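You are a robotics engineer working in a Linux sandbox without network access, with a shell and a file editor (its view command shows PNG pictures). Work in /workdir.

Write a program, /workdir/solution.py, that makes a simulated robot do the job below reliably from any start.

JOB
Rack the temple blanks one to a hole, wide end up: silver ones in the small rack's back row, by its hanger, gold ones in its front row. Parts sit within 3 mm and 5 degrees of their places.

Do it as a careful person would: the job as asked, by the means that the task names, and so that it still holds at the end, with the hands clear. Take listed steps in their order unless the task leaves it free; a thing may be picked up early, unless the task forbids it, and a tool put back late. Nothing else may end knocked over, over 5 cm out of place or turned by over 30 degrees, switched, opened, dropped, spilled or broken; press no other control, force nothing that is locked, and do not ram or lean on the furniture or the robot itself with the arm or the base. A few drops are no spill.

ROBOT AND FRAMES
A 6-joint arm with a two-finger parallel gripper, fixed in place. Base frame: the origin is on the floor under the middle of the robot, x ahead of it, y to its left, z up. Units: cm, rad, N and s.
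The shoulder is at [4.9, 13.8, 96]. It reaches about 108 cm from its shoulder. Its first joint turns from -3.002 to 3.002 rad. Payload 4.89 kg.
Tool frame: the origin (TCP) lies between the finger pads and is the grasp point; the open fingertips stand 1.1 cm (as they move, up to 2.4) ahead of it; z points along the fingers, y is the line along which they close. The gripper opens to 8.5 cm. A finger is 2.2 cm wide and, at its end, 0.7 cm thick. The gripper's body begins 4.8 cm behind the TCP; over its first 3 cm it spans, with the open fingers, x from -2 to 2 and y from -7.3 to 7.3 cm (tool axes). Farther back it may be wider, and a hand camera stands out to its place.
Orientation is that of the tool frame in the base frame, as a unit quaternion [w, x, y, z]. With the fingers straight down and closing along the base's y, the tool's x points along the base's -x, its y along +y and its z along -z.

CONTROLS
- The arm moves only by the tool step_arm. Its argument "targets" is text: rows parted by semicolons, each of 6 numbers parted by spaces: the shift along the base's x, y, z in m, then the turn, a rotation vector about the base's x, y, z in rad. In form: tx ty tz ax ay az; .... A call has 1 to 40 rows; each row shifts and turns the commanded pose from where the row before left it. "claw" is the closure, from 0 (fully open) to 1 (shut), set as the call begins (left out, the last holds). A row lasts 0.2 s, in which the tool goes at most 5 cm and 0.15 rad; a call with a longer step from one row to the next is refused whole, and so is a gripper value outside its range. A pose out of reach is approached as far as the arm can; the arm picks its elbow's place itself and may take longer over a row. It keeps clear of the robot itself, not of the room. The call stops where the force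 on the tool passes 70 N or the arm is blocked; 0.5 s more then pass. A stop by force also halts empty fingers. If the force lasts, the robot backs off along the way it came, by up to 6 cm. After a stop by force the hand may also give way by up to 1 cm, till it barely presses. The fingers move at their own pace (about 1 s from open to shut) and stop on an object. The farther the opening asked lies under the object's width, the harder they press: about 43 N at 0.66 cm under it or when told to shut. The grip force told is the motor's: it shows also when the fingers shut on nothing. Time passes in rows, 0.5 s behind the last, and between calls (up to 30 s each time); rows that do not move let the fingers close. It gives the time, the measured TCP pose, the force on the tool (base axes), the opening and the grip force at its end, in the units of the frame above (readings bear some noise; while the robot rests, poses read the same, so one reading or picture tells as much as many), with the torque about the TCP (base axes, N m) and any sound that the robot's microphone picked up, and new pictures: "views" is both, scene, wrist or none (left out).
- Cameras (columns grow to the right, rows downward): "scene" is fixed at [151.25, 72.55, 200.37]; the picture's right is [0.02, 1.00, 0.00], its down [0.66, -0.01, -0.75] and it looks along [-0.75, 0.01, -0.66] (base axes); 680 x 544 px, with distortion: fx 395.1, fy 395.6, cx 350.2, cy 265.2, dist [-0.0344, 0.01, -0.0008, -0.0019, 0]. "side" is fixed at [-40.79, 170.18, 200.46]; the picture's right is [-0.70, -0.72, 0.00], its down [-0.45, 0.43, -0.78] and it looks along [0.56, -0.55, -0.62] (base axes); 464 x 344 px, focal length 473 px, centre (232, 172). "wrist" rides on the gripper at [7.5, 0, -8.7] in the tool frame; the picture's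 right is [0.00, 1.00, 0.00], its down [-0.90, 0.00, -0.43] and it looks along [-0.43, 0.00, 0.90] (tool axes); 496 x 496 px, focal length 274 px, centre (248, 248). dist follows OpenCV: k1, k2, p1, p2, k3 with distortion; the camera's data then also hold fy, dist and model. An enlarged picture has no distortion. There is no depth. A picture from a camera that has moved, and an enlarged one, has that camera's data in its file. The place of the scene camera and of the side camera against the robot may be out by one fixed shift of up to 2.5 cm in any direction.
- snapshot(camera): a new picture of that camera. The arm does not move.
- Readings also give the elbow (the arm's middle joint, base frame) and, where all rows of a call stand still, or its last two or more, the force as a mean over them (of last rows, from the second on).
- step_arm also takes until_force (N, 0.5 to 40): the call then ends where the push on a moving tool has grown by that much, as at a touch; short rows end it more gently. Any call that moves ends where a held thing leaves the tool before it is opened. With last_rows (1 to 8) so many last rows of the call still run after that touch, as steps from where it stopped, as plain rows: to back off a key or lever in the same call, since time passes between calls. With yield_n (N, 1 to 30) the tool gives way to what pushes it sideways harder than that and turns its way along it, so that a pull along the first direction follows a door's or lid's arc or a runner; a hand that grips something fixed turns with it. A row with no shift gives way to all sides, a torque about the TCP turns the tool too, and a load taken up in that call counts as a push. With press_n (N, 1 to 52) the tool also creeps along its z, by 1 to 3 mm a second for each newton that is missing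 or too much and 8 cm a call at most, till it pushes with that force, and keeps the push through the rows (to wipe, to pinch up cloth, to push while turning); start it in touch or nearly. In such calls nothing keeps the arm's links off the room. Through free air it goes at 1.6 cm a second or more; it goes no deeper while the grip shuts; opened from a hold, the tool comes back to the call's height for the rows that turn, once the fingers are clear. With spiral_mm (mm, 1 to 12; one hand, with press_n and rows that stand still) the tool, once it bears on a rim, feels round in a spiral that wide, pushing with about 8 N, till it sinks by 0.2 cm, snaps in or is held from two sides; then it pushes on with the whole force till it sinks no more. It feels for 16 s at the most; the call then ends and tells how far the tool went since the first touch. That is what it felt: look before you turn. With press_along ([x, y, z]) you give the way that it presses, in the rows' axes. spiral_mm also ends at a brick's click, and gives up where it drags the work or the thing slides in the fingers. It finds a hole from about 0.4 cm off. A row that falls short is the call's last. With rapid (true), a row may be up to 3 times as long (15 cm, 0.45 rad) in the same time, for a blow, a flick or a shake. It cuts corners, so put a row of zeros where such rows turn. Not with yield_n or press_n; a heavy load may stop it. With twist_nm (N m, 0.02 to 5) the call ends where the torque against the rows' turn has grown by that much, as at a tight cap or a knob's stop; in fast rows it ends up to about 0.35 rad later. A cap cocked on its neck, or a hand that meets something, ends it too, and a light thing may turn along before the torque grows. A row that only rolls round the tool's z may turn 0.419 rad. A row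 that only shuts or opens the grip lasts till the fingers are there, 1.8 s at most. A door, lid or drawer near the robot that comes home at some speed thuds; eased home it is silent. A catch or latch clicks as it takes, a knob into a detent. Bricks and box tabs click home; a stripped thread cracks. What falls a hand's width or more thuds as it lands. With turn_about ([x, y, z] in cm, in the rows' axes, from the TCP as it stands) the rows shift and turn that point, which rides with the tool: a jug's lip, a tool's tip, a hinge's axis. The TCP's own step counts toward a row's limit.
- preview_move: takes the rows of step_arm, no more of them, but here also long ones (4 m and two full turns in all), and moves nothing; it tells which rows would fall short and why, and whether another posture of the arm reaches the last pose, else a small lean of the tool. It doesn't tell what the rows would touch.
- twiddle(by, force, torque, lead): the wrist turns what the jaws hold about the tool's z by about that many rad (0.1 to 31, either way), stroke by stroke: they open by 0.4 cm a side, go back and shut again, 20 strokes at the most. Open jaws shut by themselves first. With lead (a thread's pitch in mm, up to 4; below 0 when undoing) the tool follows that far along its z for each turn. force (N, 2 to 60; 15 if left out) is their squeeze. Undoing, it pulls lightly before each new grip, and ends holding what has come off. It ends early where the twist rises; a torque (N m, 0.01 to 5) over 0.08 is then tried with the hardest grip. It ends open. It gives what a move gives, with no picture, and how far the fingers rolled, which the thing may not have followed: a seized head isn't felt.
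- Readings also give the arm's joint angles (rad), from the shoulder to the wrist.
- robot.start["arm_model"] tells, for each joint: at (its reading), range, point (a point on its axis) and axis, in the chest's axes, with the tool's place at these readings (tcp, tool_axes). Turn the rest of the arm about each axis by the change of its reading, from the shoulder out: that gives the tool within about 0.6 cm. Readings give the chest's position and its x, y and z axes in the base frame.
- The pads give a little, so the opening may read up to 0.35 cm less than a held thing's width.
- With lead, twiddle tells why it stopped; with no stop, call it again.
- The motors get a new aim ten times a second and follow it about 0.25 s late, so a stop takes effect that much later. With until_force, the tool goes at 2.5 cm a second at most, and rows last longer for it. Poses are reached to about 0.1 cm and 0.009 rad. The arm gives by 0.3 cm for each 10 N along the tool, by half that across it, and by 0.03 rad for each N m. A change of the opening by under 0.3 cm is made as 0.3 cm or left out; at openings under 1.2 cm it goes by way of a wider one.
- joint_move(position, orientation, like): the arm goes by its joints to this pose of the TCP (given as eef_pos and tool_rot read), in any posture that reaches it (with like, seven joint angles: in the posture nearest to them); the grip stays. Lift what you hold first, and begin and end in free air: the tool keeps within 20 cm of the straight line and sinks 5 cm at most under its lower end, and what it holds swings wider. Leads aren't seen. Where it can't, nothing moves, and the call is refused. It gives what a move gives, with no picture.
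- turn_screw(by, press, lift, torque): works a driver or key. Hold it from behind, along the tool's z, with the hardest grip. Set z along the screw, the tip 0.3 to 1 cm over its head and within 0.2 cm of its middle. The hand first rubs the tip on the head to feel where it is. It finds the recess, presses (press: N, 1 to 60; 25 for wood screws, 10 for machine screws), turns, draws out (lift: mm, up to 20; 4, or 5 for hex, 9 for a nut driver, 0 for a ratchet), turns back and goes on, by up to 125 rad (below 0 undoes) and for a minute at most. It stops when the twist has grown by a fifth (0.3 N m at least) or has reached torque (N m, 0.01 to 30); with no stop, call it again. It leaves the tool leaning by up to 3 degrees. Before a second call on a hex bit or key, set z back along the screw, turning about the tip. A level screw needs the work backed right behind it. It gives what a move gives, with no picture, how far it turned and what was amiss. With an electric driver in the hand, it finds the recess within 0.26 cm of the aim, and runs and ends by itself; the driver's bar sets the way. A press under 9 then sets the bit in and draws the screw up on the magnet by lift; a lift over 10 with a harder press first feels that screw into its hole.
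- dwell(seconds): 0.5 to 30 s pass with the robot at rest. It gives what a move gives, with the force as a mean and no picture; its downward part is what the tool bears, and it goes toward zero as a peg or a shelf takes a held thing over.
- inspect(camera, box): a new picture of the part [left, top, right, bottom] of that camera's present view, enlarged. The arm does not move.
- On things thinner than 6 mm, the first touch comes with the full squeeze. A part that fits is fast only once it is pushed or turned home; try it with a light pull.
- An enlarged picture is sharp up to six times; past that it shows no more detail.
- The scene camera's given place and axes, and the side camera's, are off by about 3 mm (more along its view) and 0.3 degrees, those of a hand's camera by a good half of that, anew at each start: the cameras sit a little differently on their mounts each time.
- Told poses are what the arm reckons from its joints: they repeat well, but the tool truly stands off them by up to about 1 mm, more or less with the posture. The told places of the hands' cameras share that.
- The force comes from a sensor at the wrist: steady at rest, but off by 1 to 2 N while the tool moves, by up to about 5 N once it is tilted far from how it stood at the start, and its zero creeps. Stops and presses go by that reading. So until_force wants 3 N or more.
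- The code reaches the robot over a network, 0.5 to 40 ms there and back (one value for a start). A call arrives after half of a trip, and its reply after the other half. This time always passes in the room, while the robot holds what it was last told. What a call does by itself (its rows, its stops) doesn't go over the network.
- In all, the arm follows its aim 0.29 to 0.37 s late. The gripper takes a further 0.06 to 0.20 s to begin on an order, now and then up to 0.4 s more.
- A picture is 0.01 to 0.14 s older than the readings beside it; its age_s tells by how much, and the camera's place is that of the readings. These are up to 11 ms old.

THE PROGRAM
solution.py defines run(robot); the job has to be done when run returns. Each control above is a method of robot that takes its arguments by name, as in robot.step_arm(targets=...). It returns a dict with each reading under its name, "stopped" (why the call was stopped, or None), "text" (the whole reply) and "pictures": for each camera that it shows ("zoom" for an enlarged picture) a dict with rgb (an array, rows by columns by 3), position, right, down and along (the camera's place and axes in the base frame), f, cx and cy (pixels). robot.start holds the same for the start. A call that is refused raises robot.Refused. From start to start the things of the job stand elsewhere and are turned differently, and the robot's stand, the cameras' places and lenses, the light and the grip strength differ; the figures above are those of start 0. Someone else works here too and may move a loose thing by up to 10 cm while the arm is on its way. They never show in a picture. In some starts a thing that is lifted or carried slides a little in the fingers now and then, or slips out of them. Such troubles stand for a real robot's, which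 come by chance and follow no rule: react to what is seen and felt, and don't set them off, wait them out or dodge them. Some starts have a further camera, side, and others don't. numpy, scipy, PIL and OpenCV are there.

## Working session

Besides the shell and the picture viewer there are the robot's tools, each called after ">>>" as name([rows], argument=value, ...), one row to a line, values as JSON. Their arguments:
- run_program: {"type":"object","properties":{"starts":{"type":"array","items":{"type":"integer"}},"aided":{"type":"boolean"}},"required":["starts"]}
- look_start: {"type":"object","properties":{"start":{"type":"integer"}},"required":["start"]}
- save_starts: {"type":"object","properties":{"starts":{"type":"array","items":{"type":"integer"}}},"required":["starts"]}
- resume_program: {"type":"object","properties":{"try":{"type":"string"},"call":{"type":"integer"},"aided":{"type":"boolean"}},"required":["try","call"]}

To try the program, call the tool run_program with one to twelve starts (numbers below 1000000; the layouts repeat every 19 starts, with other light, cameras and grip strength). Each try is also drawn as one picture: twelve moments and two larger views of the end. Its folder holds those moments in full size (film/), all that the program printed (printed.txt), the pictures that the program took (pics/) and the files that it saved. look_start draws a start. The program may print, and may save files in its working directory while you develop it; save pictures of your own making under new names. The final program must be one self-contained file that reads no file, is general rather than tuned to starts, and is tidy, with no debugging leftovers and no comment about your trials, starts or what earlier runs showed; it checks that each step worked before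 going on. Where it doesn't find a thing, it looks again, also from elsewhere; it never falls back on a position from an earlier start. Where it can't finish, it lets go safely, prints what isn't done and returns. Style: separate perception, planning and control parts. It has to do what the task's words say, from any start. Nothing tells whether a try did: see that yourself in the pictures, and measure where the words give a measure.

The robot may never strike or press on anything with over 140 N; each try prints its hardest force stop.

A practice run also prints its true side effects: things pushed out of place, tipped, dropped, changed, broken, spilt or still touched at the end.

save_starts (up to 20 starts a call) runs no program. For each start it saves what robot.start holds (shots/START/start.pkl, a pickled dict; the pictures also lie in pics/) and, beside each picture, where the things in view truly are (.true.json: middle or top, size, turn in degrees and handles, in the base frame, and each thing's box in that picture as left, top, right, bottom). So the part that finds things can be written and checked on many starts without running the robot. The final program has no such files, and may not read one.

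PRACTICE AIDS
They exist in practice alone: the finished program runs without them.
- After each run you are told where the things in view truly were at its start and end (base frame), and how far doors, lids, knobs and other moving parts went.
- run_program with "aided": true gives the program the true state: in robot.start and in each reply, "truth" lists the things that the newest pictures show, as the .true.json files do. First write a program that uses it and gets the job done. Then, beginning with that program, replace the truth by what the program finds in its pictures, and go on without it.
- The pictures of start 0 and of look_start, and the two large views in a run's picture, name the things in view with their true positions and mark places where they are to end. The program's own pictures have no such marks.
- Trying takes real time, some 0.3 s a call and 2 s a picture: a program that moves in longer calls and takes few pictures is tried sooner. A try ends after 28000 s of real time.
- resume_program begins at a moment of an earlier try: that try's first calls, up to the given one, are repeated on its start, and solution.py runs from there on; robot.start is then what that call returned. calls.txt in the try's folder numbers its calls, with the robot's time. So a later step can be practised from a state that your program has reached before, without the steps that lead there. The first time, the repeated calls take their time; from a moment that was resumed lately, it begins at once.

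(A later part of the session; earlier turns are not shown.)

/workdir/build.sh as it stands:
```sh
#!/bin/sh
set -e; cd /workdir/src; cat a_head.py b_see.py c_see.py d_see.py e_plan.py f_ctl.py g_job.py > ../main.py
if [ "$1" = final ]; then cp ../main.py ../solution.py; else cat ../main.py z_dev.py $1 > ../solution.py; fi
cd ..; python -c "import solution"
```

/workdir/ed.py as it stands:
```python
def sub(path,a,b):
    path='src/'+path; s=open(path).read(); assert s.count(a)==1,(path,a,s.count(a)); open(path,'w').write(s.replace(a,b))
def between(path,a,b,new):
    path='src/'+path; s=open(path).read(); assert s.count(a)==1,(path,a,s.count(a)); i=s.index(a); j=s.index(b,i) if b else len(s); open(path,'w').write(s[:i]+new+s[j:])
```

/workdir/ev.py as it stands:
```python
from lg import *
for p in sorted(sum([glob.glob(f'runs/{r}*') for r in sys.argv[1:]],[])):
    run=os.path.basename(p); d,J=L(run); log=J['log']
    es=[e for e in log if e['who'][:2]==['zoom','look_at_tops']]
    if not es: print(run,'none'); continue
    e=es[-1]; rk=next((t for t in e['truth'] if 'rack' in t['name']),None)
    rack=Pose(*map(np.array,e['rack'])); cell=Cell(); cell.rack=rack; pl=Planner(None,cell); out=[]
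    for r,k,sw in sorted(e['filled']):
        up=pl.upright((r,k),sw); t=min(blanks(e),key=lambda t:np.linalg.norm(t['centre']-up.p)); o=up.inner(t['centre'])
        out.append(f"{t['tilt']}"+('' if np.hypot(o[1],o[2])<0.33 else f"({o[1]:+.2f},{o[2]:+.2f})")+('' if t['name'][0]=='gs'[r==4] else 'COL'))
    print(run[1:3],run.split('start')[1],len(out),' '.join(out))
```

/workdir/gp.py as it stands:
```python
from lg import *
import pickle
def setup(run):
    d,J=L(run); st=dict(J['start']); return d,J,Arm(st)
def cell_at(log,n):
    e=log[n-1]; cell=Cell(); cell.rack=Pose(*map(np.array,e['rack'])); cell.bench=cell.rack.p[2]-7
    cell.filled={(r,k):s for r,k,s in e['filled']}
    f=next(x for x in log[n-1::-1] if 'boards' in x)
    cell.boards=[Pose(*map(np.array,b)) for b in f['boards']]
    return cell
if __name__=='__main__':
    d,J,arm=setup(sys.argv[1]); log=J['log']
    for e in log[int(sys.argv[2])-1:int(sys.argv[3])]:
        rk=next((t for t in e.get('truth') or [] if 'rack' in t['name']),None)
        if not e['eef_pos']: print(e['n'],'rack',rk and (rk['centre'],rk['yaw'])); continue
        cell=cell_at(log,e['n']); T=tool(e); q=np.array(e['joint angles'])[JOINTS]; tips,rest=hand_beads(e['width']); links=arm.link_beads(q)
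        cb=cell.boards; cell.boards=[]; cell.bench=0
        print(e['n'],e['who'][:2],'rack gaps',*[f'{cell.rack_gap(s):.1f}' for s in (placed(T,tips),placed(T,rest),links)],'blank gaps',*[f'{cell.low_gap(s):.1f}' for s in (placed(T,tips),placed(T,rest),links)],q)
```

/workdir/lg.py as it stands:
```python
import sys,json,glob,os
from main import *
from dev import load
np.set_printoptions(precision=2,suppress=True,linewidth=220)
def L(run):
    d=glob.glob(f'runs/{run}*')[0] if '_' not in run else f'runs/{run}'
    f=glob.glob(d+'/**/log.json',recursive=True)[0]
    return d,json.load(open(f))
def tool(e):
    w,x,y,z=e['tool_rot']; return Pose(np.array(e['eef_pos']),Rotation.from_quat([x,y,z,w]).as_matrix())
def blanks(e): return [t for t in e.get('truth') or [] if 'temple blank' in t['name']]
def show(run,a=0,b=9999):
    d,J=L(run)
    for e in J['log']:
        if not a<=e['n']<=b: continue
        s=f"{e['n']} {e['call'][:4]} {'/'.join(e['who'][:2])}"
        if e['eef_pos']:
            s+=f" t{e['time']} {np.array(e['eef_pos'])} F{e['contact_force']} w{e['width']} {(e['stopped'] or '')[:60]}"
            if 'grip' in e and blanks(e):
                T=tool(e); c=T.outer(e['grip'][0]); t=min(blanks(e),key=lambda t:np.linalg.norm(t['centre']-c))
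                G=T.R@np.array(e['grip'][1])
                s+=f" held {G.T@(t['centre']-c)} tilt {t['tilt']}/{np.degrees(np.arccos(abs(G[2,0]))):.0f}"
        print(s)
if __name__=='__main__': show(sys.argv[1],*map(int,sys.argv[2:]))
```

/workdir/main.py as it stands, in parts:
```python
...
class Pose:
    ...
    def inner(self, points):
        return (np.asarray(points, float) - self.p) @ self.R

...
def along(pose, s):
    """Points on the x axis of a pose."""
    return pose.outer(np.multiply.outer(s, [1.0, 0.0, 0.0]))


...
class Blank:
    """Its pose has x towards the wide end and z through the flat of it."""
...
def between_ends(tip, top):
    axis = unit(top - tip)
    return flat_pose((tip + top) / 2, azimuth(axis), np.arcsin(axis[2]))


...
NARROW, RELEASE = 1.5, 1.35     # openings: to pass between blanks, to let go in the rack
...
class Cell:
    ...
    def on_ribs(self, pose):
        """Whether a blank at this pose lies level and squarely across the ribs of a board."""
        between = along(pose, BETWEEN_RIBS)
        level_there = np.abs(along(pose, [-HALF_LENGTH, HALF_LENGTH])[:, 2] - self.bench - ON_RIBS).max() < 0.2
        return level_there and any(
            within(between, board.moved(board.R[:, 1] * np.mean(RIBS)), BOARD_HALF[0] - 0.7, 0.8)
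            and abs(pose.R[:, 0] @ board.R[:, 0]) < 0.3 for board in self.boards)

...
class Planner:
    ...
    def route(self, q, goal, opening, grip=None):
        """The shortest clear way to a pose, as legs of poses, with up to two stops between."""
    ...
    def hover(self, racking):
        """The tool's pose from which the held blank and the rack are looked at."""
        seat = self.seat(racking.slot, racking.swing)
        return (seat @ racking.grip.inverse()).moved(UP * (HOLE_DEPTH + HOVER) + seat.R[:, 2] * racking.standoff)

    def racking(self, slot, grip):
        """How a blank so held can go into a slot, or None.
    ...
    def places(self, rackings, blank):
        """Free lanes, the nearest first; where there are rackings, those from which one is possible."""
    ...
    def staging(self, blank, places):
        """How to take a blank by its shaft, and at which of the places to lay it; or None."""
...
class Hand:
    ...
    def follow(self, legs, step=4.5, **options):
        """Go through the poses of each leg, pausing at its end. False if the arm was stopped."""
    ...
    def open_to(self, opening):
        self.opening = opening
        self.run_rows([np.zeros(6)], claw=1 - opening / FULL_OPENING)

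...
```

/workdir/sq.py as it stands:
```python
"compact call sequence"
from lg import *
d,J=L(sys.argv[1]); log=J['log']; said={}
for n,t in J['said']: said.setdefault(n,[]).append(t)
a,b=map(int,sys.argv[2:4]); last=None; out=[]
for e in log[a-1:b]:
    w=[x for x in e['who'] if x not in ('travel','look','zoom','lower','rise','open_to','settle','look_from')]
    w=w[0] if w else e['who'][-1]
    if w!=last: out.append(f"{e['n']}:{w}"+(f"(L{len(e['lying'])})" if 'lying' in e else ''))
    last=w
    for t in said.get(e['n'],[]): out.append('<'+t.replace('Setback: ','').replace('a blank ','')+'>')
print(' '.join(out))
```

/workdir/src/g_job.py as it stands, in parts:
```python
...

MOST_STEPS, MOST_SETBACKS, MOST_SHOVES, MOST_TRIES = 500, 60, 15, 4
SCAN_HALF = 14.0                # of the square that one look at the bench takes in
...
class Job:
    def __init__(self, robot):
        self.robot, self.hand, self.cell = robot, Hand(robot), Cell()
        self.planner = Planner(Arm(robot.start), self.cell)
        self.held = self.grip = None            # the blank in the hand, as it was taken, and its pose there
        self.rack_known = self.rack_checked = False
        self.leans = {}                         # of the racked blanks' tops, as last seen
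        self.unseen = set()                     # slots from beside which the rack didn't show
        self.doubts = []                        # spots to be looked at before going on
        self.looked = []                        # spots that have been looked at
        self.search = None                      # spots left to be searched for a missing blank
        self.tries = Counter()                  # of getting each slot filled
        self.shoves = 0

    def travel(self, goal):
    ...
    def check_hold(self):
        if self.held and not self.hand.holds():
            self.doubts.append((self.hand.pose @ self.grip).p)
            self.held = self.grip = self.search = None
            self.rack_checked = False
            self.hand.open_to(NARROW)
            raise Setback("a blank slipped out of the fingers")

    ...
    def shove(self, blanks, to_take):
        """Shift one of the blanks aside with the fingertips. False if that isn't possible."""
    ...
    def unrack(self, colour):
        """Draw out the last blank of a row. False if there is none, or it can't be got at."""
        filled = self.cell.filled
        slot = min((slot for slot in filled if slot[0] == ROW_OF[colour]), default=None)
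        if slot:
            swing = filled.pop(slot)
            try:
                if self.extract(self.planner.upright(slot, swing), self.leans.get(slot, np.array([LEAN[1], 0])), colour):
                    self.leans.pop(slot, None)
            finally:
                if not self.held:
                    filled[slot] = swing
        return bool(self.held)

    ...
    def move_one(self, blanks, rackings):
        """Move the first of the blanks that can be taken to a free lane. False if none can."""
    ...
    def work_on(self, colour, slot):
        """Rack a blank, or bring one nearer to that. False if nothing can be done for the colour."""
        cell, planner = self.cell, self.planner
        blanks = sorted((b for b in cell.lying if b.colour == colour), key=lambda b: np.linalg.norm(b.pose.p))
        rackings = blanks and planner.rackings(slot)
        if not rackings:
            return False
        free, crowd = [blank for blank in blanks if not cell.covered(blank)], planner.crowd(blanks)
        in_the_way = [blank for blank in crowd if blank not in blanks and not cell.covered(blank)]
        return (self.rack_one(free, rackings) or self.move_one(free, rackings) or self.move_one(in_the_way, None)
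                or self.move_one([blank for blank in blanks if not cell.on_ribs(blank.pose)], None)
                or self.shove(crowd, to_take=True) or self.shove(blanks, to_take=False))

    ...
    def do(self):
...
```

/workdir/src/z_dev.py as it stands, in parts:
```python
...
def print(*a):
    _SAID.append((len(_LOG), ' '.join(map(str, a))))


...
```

```bash
cd /workdir && python - <<'E'
from ed import *
G='g_job.py'
between(G,'''        rackings = blanks and planner.rackings(slot)''','''        free, crowd =''','''        if not blanks:
            return False
        rackings, strays = planner.rackings(slot), [blank for blank in blanks if not cell.on_ribs(blank.pose)]
        if not rackings and len(strays) < len(blanks):
            return colour == "silver" and self.unrack("gold")
''')
sub(G,'self.move_one([blank for blank in blanks if not cell.on_ribs(blank.pose)], None)\n                or ','self.move_one(strays, None) or ')
sub(G,'MOST_STEPS, MOST_SETBACKS, MOST_SHOVES, MOST_TRIES = 500, 60, 15, 4','MOST_STEPS, MOST_SETBACKS, MOST_TRIES = 500, 60, 4\nMOST_SHOVES, MOST_UNRACKINGS = 15, 25')
sub(G,'        self.shoves = 0\n','        self.shoves = self.unrackings = 0\n')
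sub(G,'''        if slot:
            swing = filled.pop(slot)
''','''        if slot and self.unrackings < MOST_UNRACKINGS:
            self.unrackings += 1
            swing = filled.pop(slot)
''')
E
cat > mk.py <<'E'
"mk.py RUN n [code file]: tmp/res.py that goes on with the job from call n"
from lg import *
d,J=L(sys.argv[1]); log=J['log']; n=int(sys.argv[2]); e=log[min(n,len(log)-1)]
f=next(x for x in log[n:]+log[::-1] if 'lying' in x) if len(sys.argv)>4 else next(x for x in log[n-1::-1] if 'lying' in x)
S=dict(start={k:J['start'][k] for k in ('arm_model','chest position','chest axes')},offset=e['offset'],rack=e['rack'],filled=e['filled'],lying=f['lying'],boards=f['boards'])
code=open(sys.argv[3]).read() if len(sys.argv)>3 else 'job.do()'
open('tmp/res.py','w').write(f'''
_S = {S!r}
def _run(robot):
    r = robot.snapshot(camera="wrist")
    robot.start = {{**robot.start, **r, **_S['start']}}
    job = Job(robot); hand, cell, planner = job.hand, job.cell, job.planner
    hand.offset = np.array(_S['offset']); hand.opening = NARROW
    cell.rack = Pose(*map(np.array, _S['rack'])); cell.bench = _S['boards'][0][0][2]
    cell.boards = [Pose(*map(np.array, b)) for b in _S['boards']]
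    cell.filled = {{(r, k): s for r, k, s in _S['filled']}}
    cell.lying = [Blank(between_ends(np.array(p) - a, np.array(p) + a), c) for c, p, a in _S['lying']]
    job.rack_known = job.rack_checked = True
'''+''.join('    '+l+'\n' for l in code.splitlines()))
print(S['lying'],len(S['filled']))
os.system('./build.sh /workdir/tmp/res.py')
E
./build.sh; python sq.py 012_start48 290 330; python - <<'E'
from gp import *
import time
d,J,arm=setup('012_start48'); log=J['log']; cell=cell_at(log,330); pl=Planner(arm,cell)
c,p,a=log[329]['lying'][0]; b=Blank(between_ends(np.array(p)-a,np.array(p)+a),c); cell.lying=[b]
print(cell.rack.inner(along(b.pose,[-5.2,5.2])))
t=time.time(); print(pl.staging(b,pl.places(None,b)),time.time()-t)
t=time.time(); w=pl.shove([b],True); print(w,time.time()-t)
E
```

```text
290:pick 291:confirm(L2) 292:pick 295:lay 299:pick 300:confirm(L2) 301:pick 304:insert 306:check_grip(L1) 307:insert 308:set_down 309:insert 311:look_at_tops 313:scan 322:place_stray 324:scan 327:place_stray 329:scan
[[-3.18 -8.69 -6.78]
 [ 6.96 -6.41 -6.88]]
None 1.0466699600219727
(Pose(p=array([62.49, 36.79, 78.16]), R=array([[ 0.86, -0.32,  0.39],
       [-0.5 , -0.56,  0.66],
       [ 0.  , -0.77, -0.64]])), True, array([-1.26, -2.16, -0.  ])) 0.9984114170074463
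```

```bash
cd /workdir && python mk.py 012_start48 312 && python ev.py 012_start48
```

```text
[['gold', [64.45959707473808, 36.60495817347749, 76.0530875252536], [0.8570042814484478, -0.5150838891630768, 0.015239708122826805]]] 13
12 48 13 3(-0.28,+0.18) 3 3 3 10 5 2(-0.31,+0.19) 2(-0.33,+0.17) 4 3(-0.36,+0.21) 5 2 3
```

>>> resume_program(try="012_start48", call=312, aided=true)

```text
start 48: the program ran to its end; ended at 2637 s after 1131 calls; force stops 0; side effects: none; picture: runs/016_start48/film.png
truly, at the start (base frame, cm): silver temple blank middle [41.1, 64.9, 78.1], turned -65.0 degrees; gold temple blank middle [42.1, 62.2, 78.1], turned -61.0 degrees; gold temple blank middle [43.8, 59.2, 78.1], turned -64.0 degrees; silver temple blank middle [45.4, 56.5, 78.1], turned -63.0 degrees; gold temple blank middle [46.5, 53.5, 78.1], turned -62.0 degrees; silver temple blank middle [48.3, 50.6, 78.1], turned -65.0 degrees; silver temple blank middle [49.6, 48.1, 78.1], turned -61.0 degrees; gold temple blank middle [78.8, 35.9, 78.1], turned -56.0 degrees; silver temple blank middle [80.4, 32.8, 78.1], turned -59.0 degrees; gold temple blank middle [82.1, 30.2, 78.1], turned -58.0 degrees; silver temple blank middle [83.9, 27.7, 78.1], turned -57.0 degrees; silver temple blank middle [85.4, 24.6, 78.1], turned -60.0 degrees; gold temple blank middle [87.2, 22.3, 78.1], turned -56.0 degrees; gold temple blank middle [89.1, 19.3, 78.1], turned -60.0 degrees; ribbed board middle [45.2, 56.4, 77.0], turned -63.0 degrees
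truly, at the end (base frame, cm): silver temple blank middle [42.7, 63.9, 78.1], turned -57.0 degrees; gold temple blank middle [43.4, 62.8, 78.1], turned -58.0 degrees; gold temple blank middle [45.4, 62.3, 78.1], turned -53.0 degrees; silver temple blank middle [58.0, 40.9, 76.4], turned 115.0 degrees; gold temple blank middle [61.3, 43.3, 76.1], turned 65.0 degrees; silver temple blank middle [65.6, 49.8, 83.2], turned -64.0 degrees; silver temple blank middle [71.8, 51.6, 83.4], turned -59.0 degrees; gold temple blank middle [78.7, 36.0, 78.1], turned -57.0 degrees; silver temple blank middle [77.9, 36.9, 78.1], turned -57.0 degrees; gold temple blank middle [82.8, 29.0, 78.1], turned -66.0 degrees; silver temple blank middle [83.9, 27.7, 78.1], turned -57.0 degrees; silver temple blank middle [85.4, 24.6, 78.1], turned -60.0 degrees; gold temple blank middle [87.2, 22.3, 78.1], turned -56.0 degrees; gold temple blank middle [89.0, 19.3, 78.1], turned -60.0 degrees; small coating rack middle [67.1, 50.3, 91.4], turned -11.0 degrees; ribbed board middle [46.8, 57.2, 77.0], turned -60.0 degrees
the rack does not show. x1 [26]; A blank stands askew in its hole. x8 [39, 57, 75]; is not as it seemed. x35 [189, 201, 213]; slipped out of the fingers. x7 [227, 383, 402]; did not go into its hole. x15 [252, 274, 296]; has turned in the fingers. x1 [338]; lay on its edge. x1 [363]; Not done: 1 holes of the gold row are empty. x1 [1131]; Not done: 2 racked blanks stand askew. x1 [1131] real 1935
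```

View /workdir/runs/016_start48/film.png

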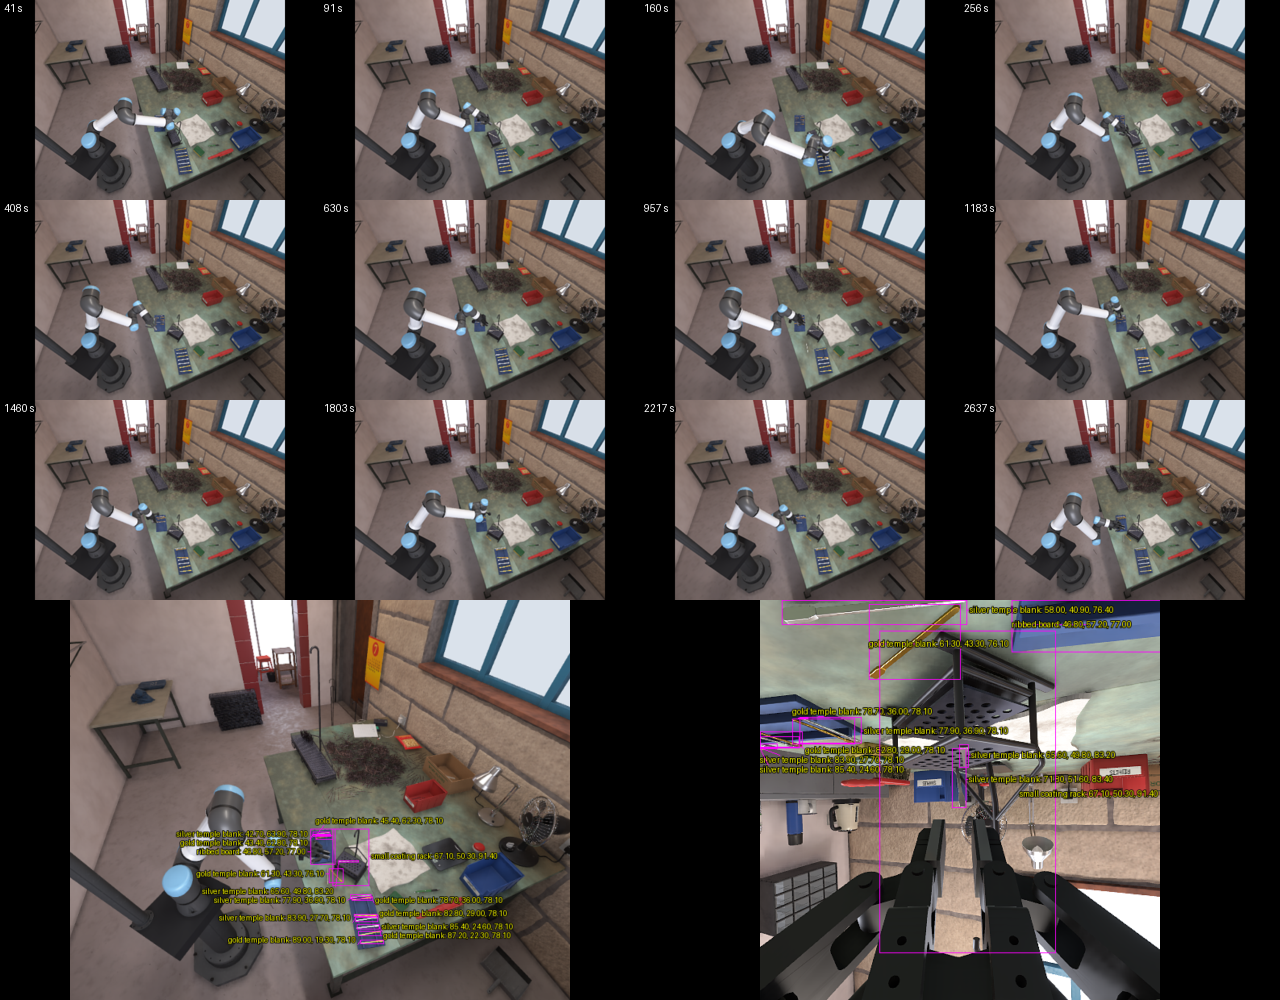

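```bash
cd /workdir && python sq.py 016_start48 1 260; cat tr.py; python tr.py 016_start48 | head -40
```

```text
1:<module> 2:shove 8:scan 11:pick 12:confirm(L1) 13:pick 16:lay 20:pick 21:confirm(L1) 22:pick 25:insert <the rack does not show.> 27:lay 31:locate_rack 34:look_at_tops <A blank stands askew in its hole.> 40:extract 52:look_at_tops <A blank stands askew in its hole.> 58:extract 70:look_at_tops <A blank stands askew in its hole.> 76:extract 88:look_at_tops <A blank stands askew in its hole.> 92:extract 104:look_at_tops <A blank stands askew in its hole.> 110:extract 122:look_at_tops <A blank stands askew in its hole.> 128:extract 140:look_at_tops <A blank stands askew in its hole.> 146:extract 158:look_at_tops <A blank stands askew in its hole.> 164:extract 176:look_at_tops 182:pick 183:confirm(L1) 184:pick 187:insert 189:check_grip(L0) <is not as it seemed.> 190:lay 194:pick 195:confirm(L1) 196:pick 199:insert 201:check_grip(L0) <is not as it seemed.> 202:lay 206:pick 207:confirm(L1) 208:pick 211:insert 213:check_grip(L0) <is not as it seemed.> 214:lay 218:pick 219:confirm(L1) 220:pick 223:insert 225:check_grip(L0) <is not as it seemed.> 226:lay 227:check_hold <slipped out of the fingers.> 228:look_at_tops 234:scan 237:place_stray 241:pick 242:confirm(L3) 243:pick 246:insert 248:check_grip(L2) 249:insert 250:set_down <did not go into its hole.> 253:lay 257:look_at_tops
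"per check: tilts of all racked blanks in the row"
from lg import *
d,J=L(sys.argv[1]); log=J['log']; last=None
for e in log:
    if e['call']=='step_arm' or 'rack' not in e or not e['filled'] or not blanks(e): continue
    rk=next((t for t in e['truth'] if 'rack' in t['name']),None)
    rack=Pose(*map(np.array,e['rack'])); cell=Cell(); cell.rack=rack; pl=Planner(None,cell); out=[]
    for r,k,sw in e['filled']:
        up=pl.upright((r,k),sw); t=min(blanks(e),key=lambda t:np.linalg.norm(t['centre']-up.p)); o=up.inner(t['centre'])
        out.append('-' if np.linalg.norm(o)>2 else f"{t['tilt']}"+('' if t['tilt']<5 else f"({o[1]:+.1f},{o[2]:+.1f})"))
    s=' '.join(out)+f"  rack {rk and (rk['centre'][:2],rk['yaw'])}"
    if s!=last and rk: print(e['n'],e['who'][1],s)
    if rk: last=s
print(J['said'])
9 scan - - - - - - 90(+0.9,+0.7) - - - - - -  rack ([67.1, 50.3], -11.0)
35 look_at_tops 7(+0.4,+0.1) 7(-0.6,-1.2) - - - - - - - - - - -  rack ([67.1, 50.3], -11.0)
37 look_at_tops 7(+0.3,-0.1) 7(-0.8,-1.4) - - - - - - - - - - -  rack ([67.1, 50.3], -11.0)
39 look_at_tops 7(+0.3,-0.0) 7(-0.7,-1.3) - - - - - - - - - - -  rack ([67.1, 50.3], -11.0)
53 look_at_tops 7(+0.3,+0.0) 7(-0.7,-1.2) - - - - - - - - - - -  rack ([67.1, 50.3], -11.0)
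55 look_at_tops 7(+0.3,-0.1) 7(-0.8,-1.4) - - - - - - - - - - -  rack ([67.1, 50.3], -11.0)
57 look_at_tops 7(+0.3,-0.0) 7(-0.8,-1.2) - - - - - - - - - - -  rack ([67.1, 50.3], -11.0)
71 look_at_tops 7(+0.3,+0.0) 7(-0.7,-1.2) - - - - - - - - - - -  rack ([67.1, 50.3], -11.0)
73 look_at_tops 7(+0.3,-0.1) 7(-0.8,-1.3) - - - - - - - - - - -  rack ([67.1, 50.3], -11.0)
75 look_at_tops 7(+0.3,-0.1) 7(-0.7,-1.3) - - - - - - - - - - -  rack ([67.1, 50.3], -11.0)
89 look_at_tops 7(+0.3,+0.0) 7(-0.7,-1.2) - - - - - - - - - - -  rack ([67.1, 50.3], -11.0)
91 look_at_tops 7(+0.3,-0.1) 7(-0.8,-1.3) - - - - - - - - - - -  rack ([67.1, 50.3], -11.0)
105 look_at_tops 7(+0.3,-0.1) 7(-0.7,-1.3) - - - - - - - - - - -  rack ([67.1, 50.3], -11.0)
107 look_at_tops 7(+0.3,-0.1) 7(-0.8,-1.3) - - - - - - - - - - -  rack ([67.1, 50.3], -11.0)
109 look_at_tops 7(+0.3,-0.0) 7(-0.7,-1.3) - - - - - - - - - - -  rack ([67.1, 50.3], -11.0)
123 look_at_tops 7(+0.3,+0.1) 7(-0.7,-1.2) - - - - - - - - - - -  rack ([67.1, 50.3], -11.0)
125 look_at_tops 7(+0.3,-0.1) 7(-0.8,-1.4) - - - - - - - - - - -  rack ([67.1, 50.3], -11.0)
127 look_at_tops 7(+0.3,-0.0) 7(-0.8,-1.3) - - - - - - - - - - -  rack ([67.1, 50.3], -11.0)
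141 look_at_tops 7(+0.3,+0.1) 7(-0.7,-1.2) - - - - - - - - - - -  rack ([67.1, 50.3], -11.0)
143 look_at_tops 7(+0.3,-0.1) 7(-0.8,-1.3) - - - - - - - - - - -  rack ([67.1, 50.3], -11.0)
159 look_at_tops 7(+0.3,+0.0) 7(-0.7,-1.2) - - - - - - - - - - -  rack ([67.1, 50.3], -11.0)
161 look_at_tops 7(+0.3,-0.1) 7(-0.7,-1.3) - - - - - - - - - - -  rack ([67.1, 50.3], -11.0)
163 look_at_tops 7(+0.3,-0.0) 7(-0.7,-1.3) - - - - - - - - - - -  rack ([67.1, 50.3], -11.0)
177 look_at_tops 7(+0.3,-0.2) 7(-0.8,-1.4) - - - - - - - - - - -  rack ([67.1, 50.3], -11.0)
179 look_at_tops 7(+0.3,-0.1) 7(-0.8,-1.4) - - - - - - - - - - -  rack ([67.1, 50.3], -11.0)
181 look_at_tops 7(+0.3,-0.0) 7(-0.7,-1.3) - - - - - - - - - - -  rack ([67.1, 50.3], -11.0)
183 confirm 7(+0.3,+0.0) 7(-0.7,-1.2) - - - - - - - - - - -  rack ([67.1, 50.3], -11.0)
231 look_at_tops 7(+0.3,-0.1) 7(-0.8,-1.4) - - - - - - - - - - -  rack ([67.1, 50.3], -11.0)
233 look_at_tops 7(+0.3,-0.0) 7(-0.8,-1.3) - - - - - - - - - - -  rack ([67.1, 50.3], -11.0)
235 scan 7(+0.3,+0.0) 7(-0.7,-1.2) - - - - - - - - - - -  rack ([67.1, 50.3], -11.0)
260 look_at_tops 7(+0.3,-0.1) 7(-0.8,-1.3) - - - - - - - - - - -  rack ([67.1, 50.3], -11.0)
262 look_at_tops 7(+0.3,-0.0) 7(-0.7,-1.3) - - - - - - - - - - -  rack ([67.1, 50.3], -11.0)
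264 confirm 7(+0.3,-0.2) 7(-0.8,-1.4) - - - - - - - - - - -  rack ([67.1, 50.3], -11.0)
270 check_grip 7(+0.3,+0.1) 7(-0.7,-1.1) - - - - - - - - - - -  rack ([67.1, 50.3], -11.0)
282 look_at_tops 7(+0.3,-0.1) 7(-0.8,-1.4) - - - - - - - - - - -  rack ([67.1, 50.3], -11.0)
284 look_at_tops 7(+0.3,-0.1) 7(-0.7,-1.3) - - - - - - - - - - -  rack ([67.1, 50.3], -11.0)
286 confirm 7(+0.4,+0.0) 7(-0.7,-1.2) - - - - - - - - - - -  rack ([67.1, 50.3], -11.0)
304 look_at_tops 7(+0.3,-0.1) 7(-0.8,-1.4) - - - - - - - - - - -  rack ([67.1, 50.3], -11.0)
306 look_at_tops 7(+0.3,-0.0) 7(-0.7,-1.3) - - - - - - - - - - -  rack ([67.1, 50.3], -11.0)
308 confirm 7(+0.3,-0.2) 7(-0.7,-1.4) - - - - - - - - - - -  rack ([67.1, 50.3], -11.0)
```

```bash
cd /workdir && cat > tmp/sab.py <<'E'

_rng, _done, _T0 = np.random.default_rng(), set(), _time.time()
_insert, _step = Job.insert, Job.step


def _sab_insert(self, racking):
    if racking.slot not in _done and _rng.random() < 0.45:
        hand = self.hand
        way = self.planner.route(hand.joints, self.planner.hover(racking), hand.width, self.grip)
        if way:
            _done.add(racking.slot)
            poses = sum(way, [])
            u = min(_rng.uniform(0.3, 1.15), 1.0)
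            hand.follow([poses[:max(1, int(u * len(poses)))]])
            print('DROP')
            hand.open_to(NARROW); hand.open_to(0)
            self.check_hold()
    _done.add(racking.slot)
    _insert(self, racking)


def _sab_step(self):
    return _time.time() - _T0 < 2700 and _step(self)


Job.insert, Job.step = _sab_insert, _sab_step
E
./build.sh /workdir/tmp/sab.py && python t_plan.py 0 3 7 12 16
```

```text
0 14 14 ...... s5 s6 s6 s6 s6 s6 s6 s6 s6 s6 s6 s6 s6 s6 15 [ 1.   -9.14] -14.0
3 14 14 ...... 5 s6 s6 s6 s6 s6 s6 6 6 s6 s6 s6 s6 s6 13 [ 1.2  -9.19] -14.0
7 14 14 ...... 5 6 6 6 6 s6 s6 6 6 6 6 6 6 6 4 [ 1.88 -9.04] -16.0
12 14 14 ...... 5 6 6 6 6 s6 s6 6 6 6 6 6 6 s6 5 [  1.88 -10.2 ] -13.0
16 14 14 ...... 5 6 6 6 6 6 6 6 6 6 6 6 6 6 3 [  2.14 -10.55] -14.0
```

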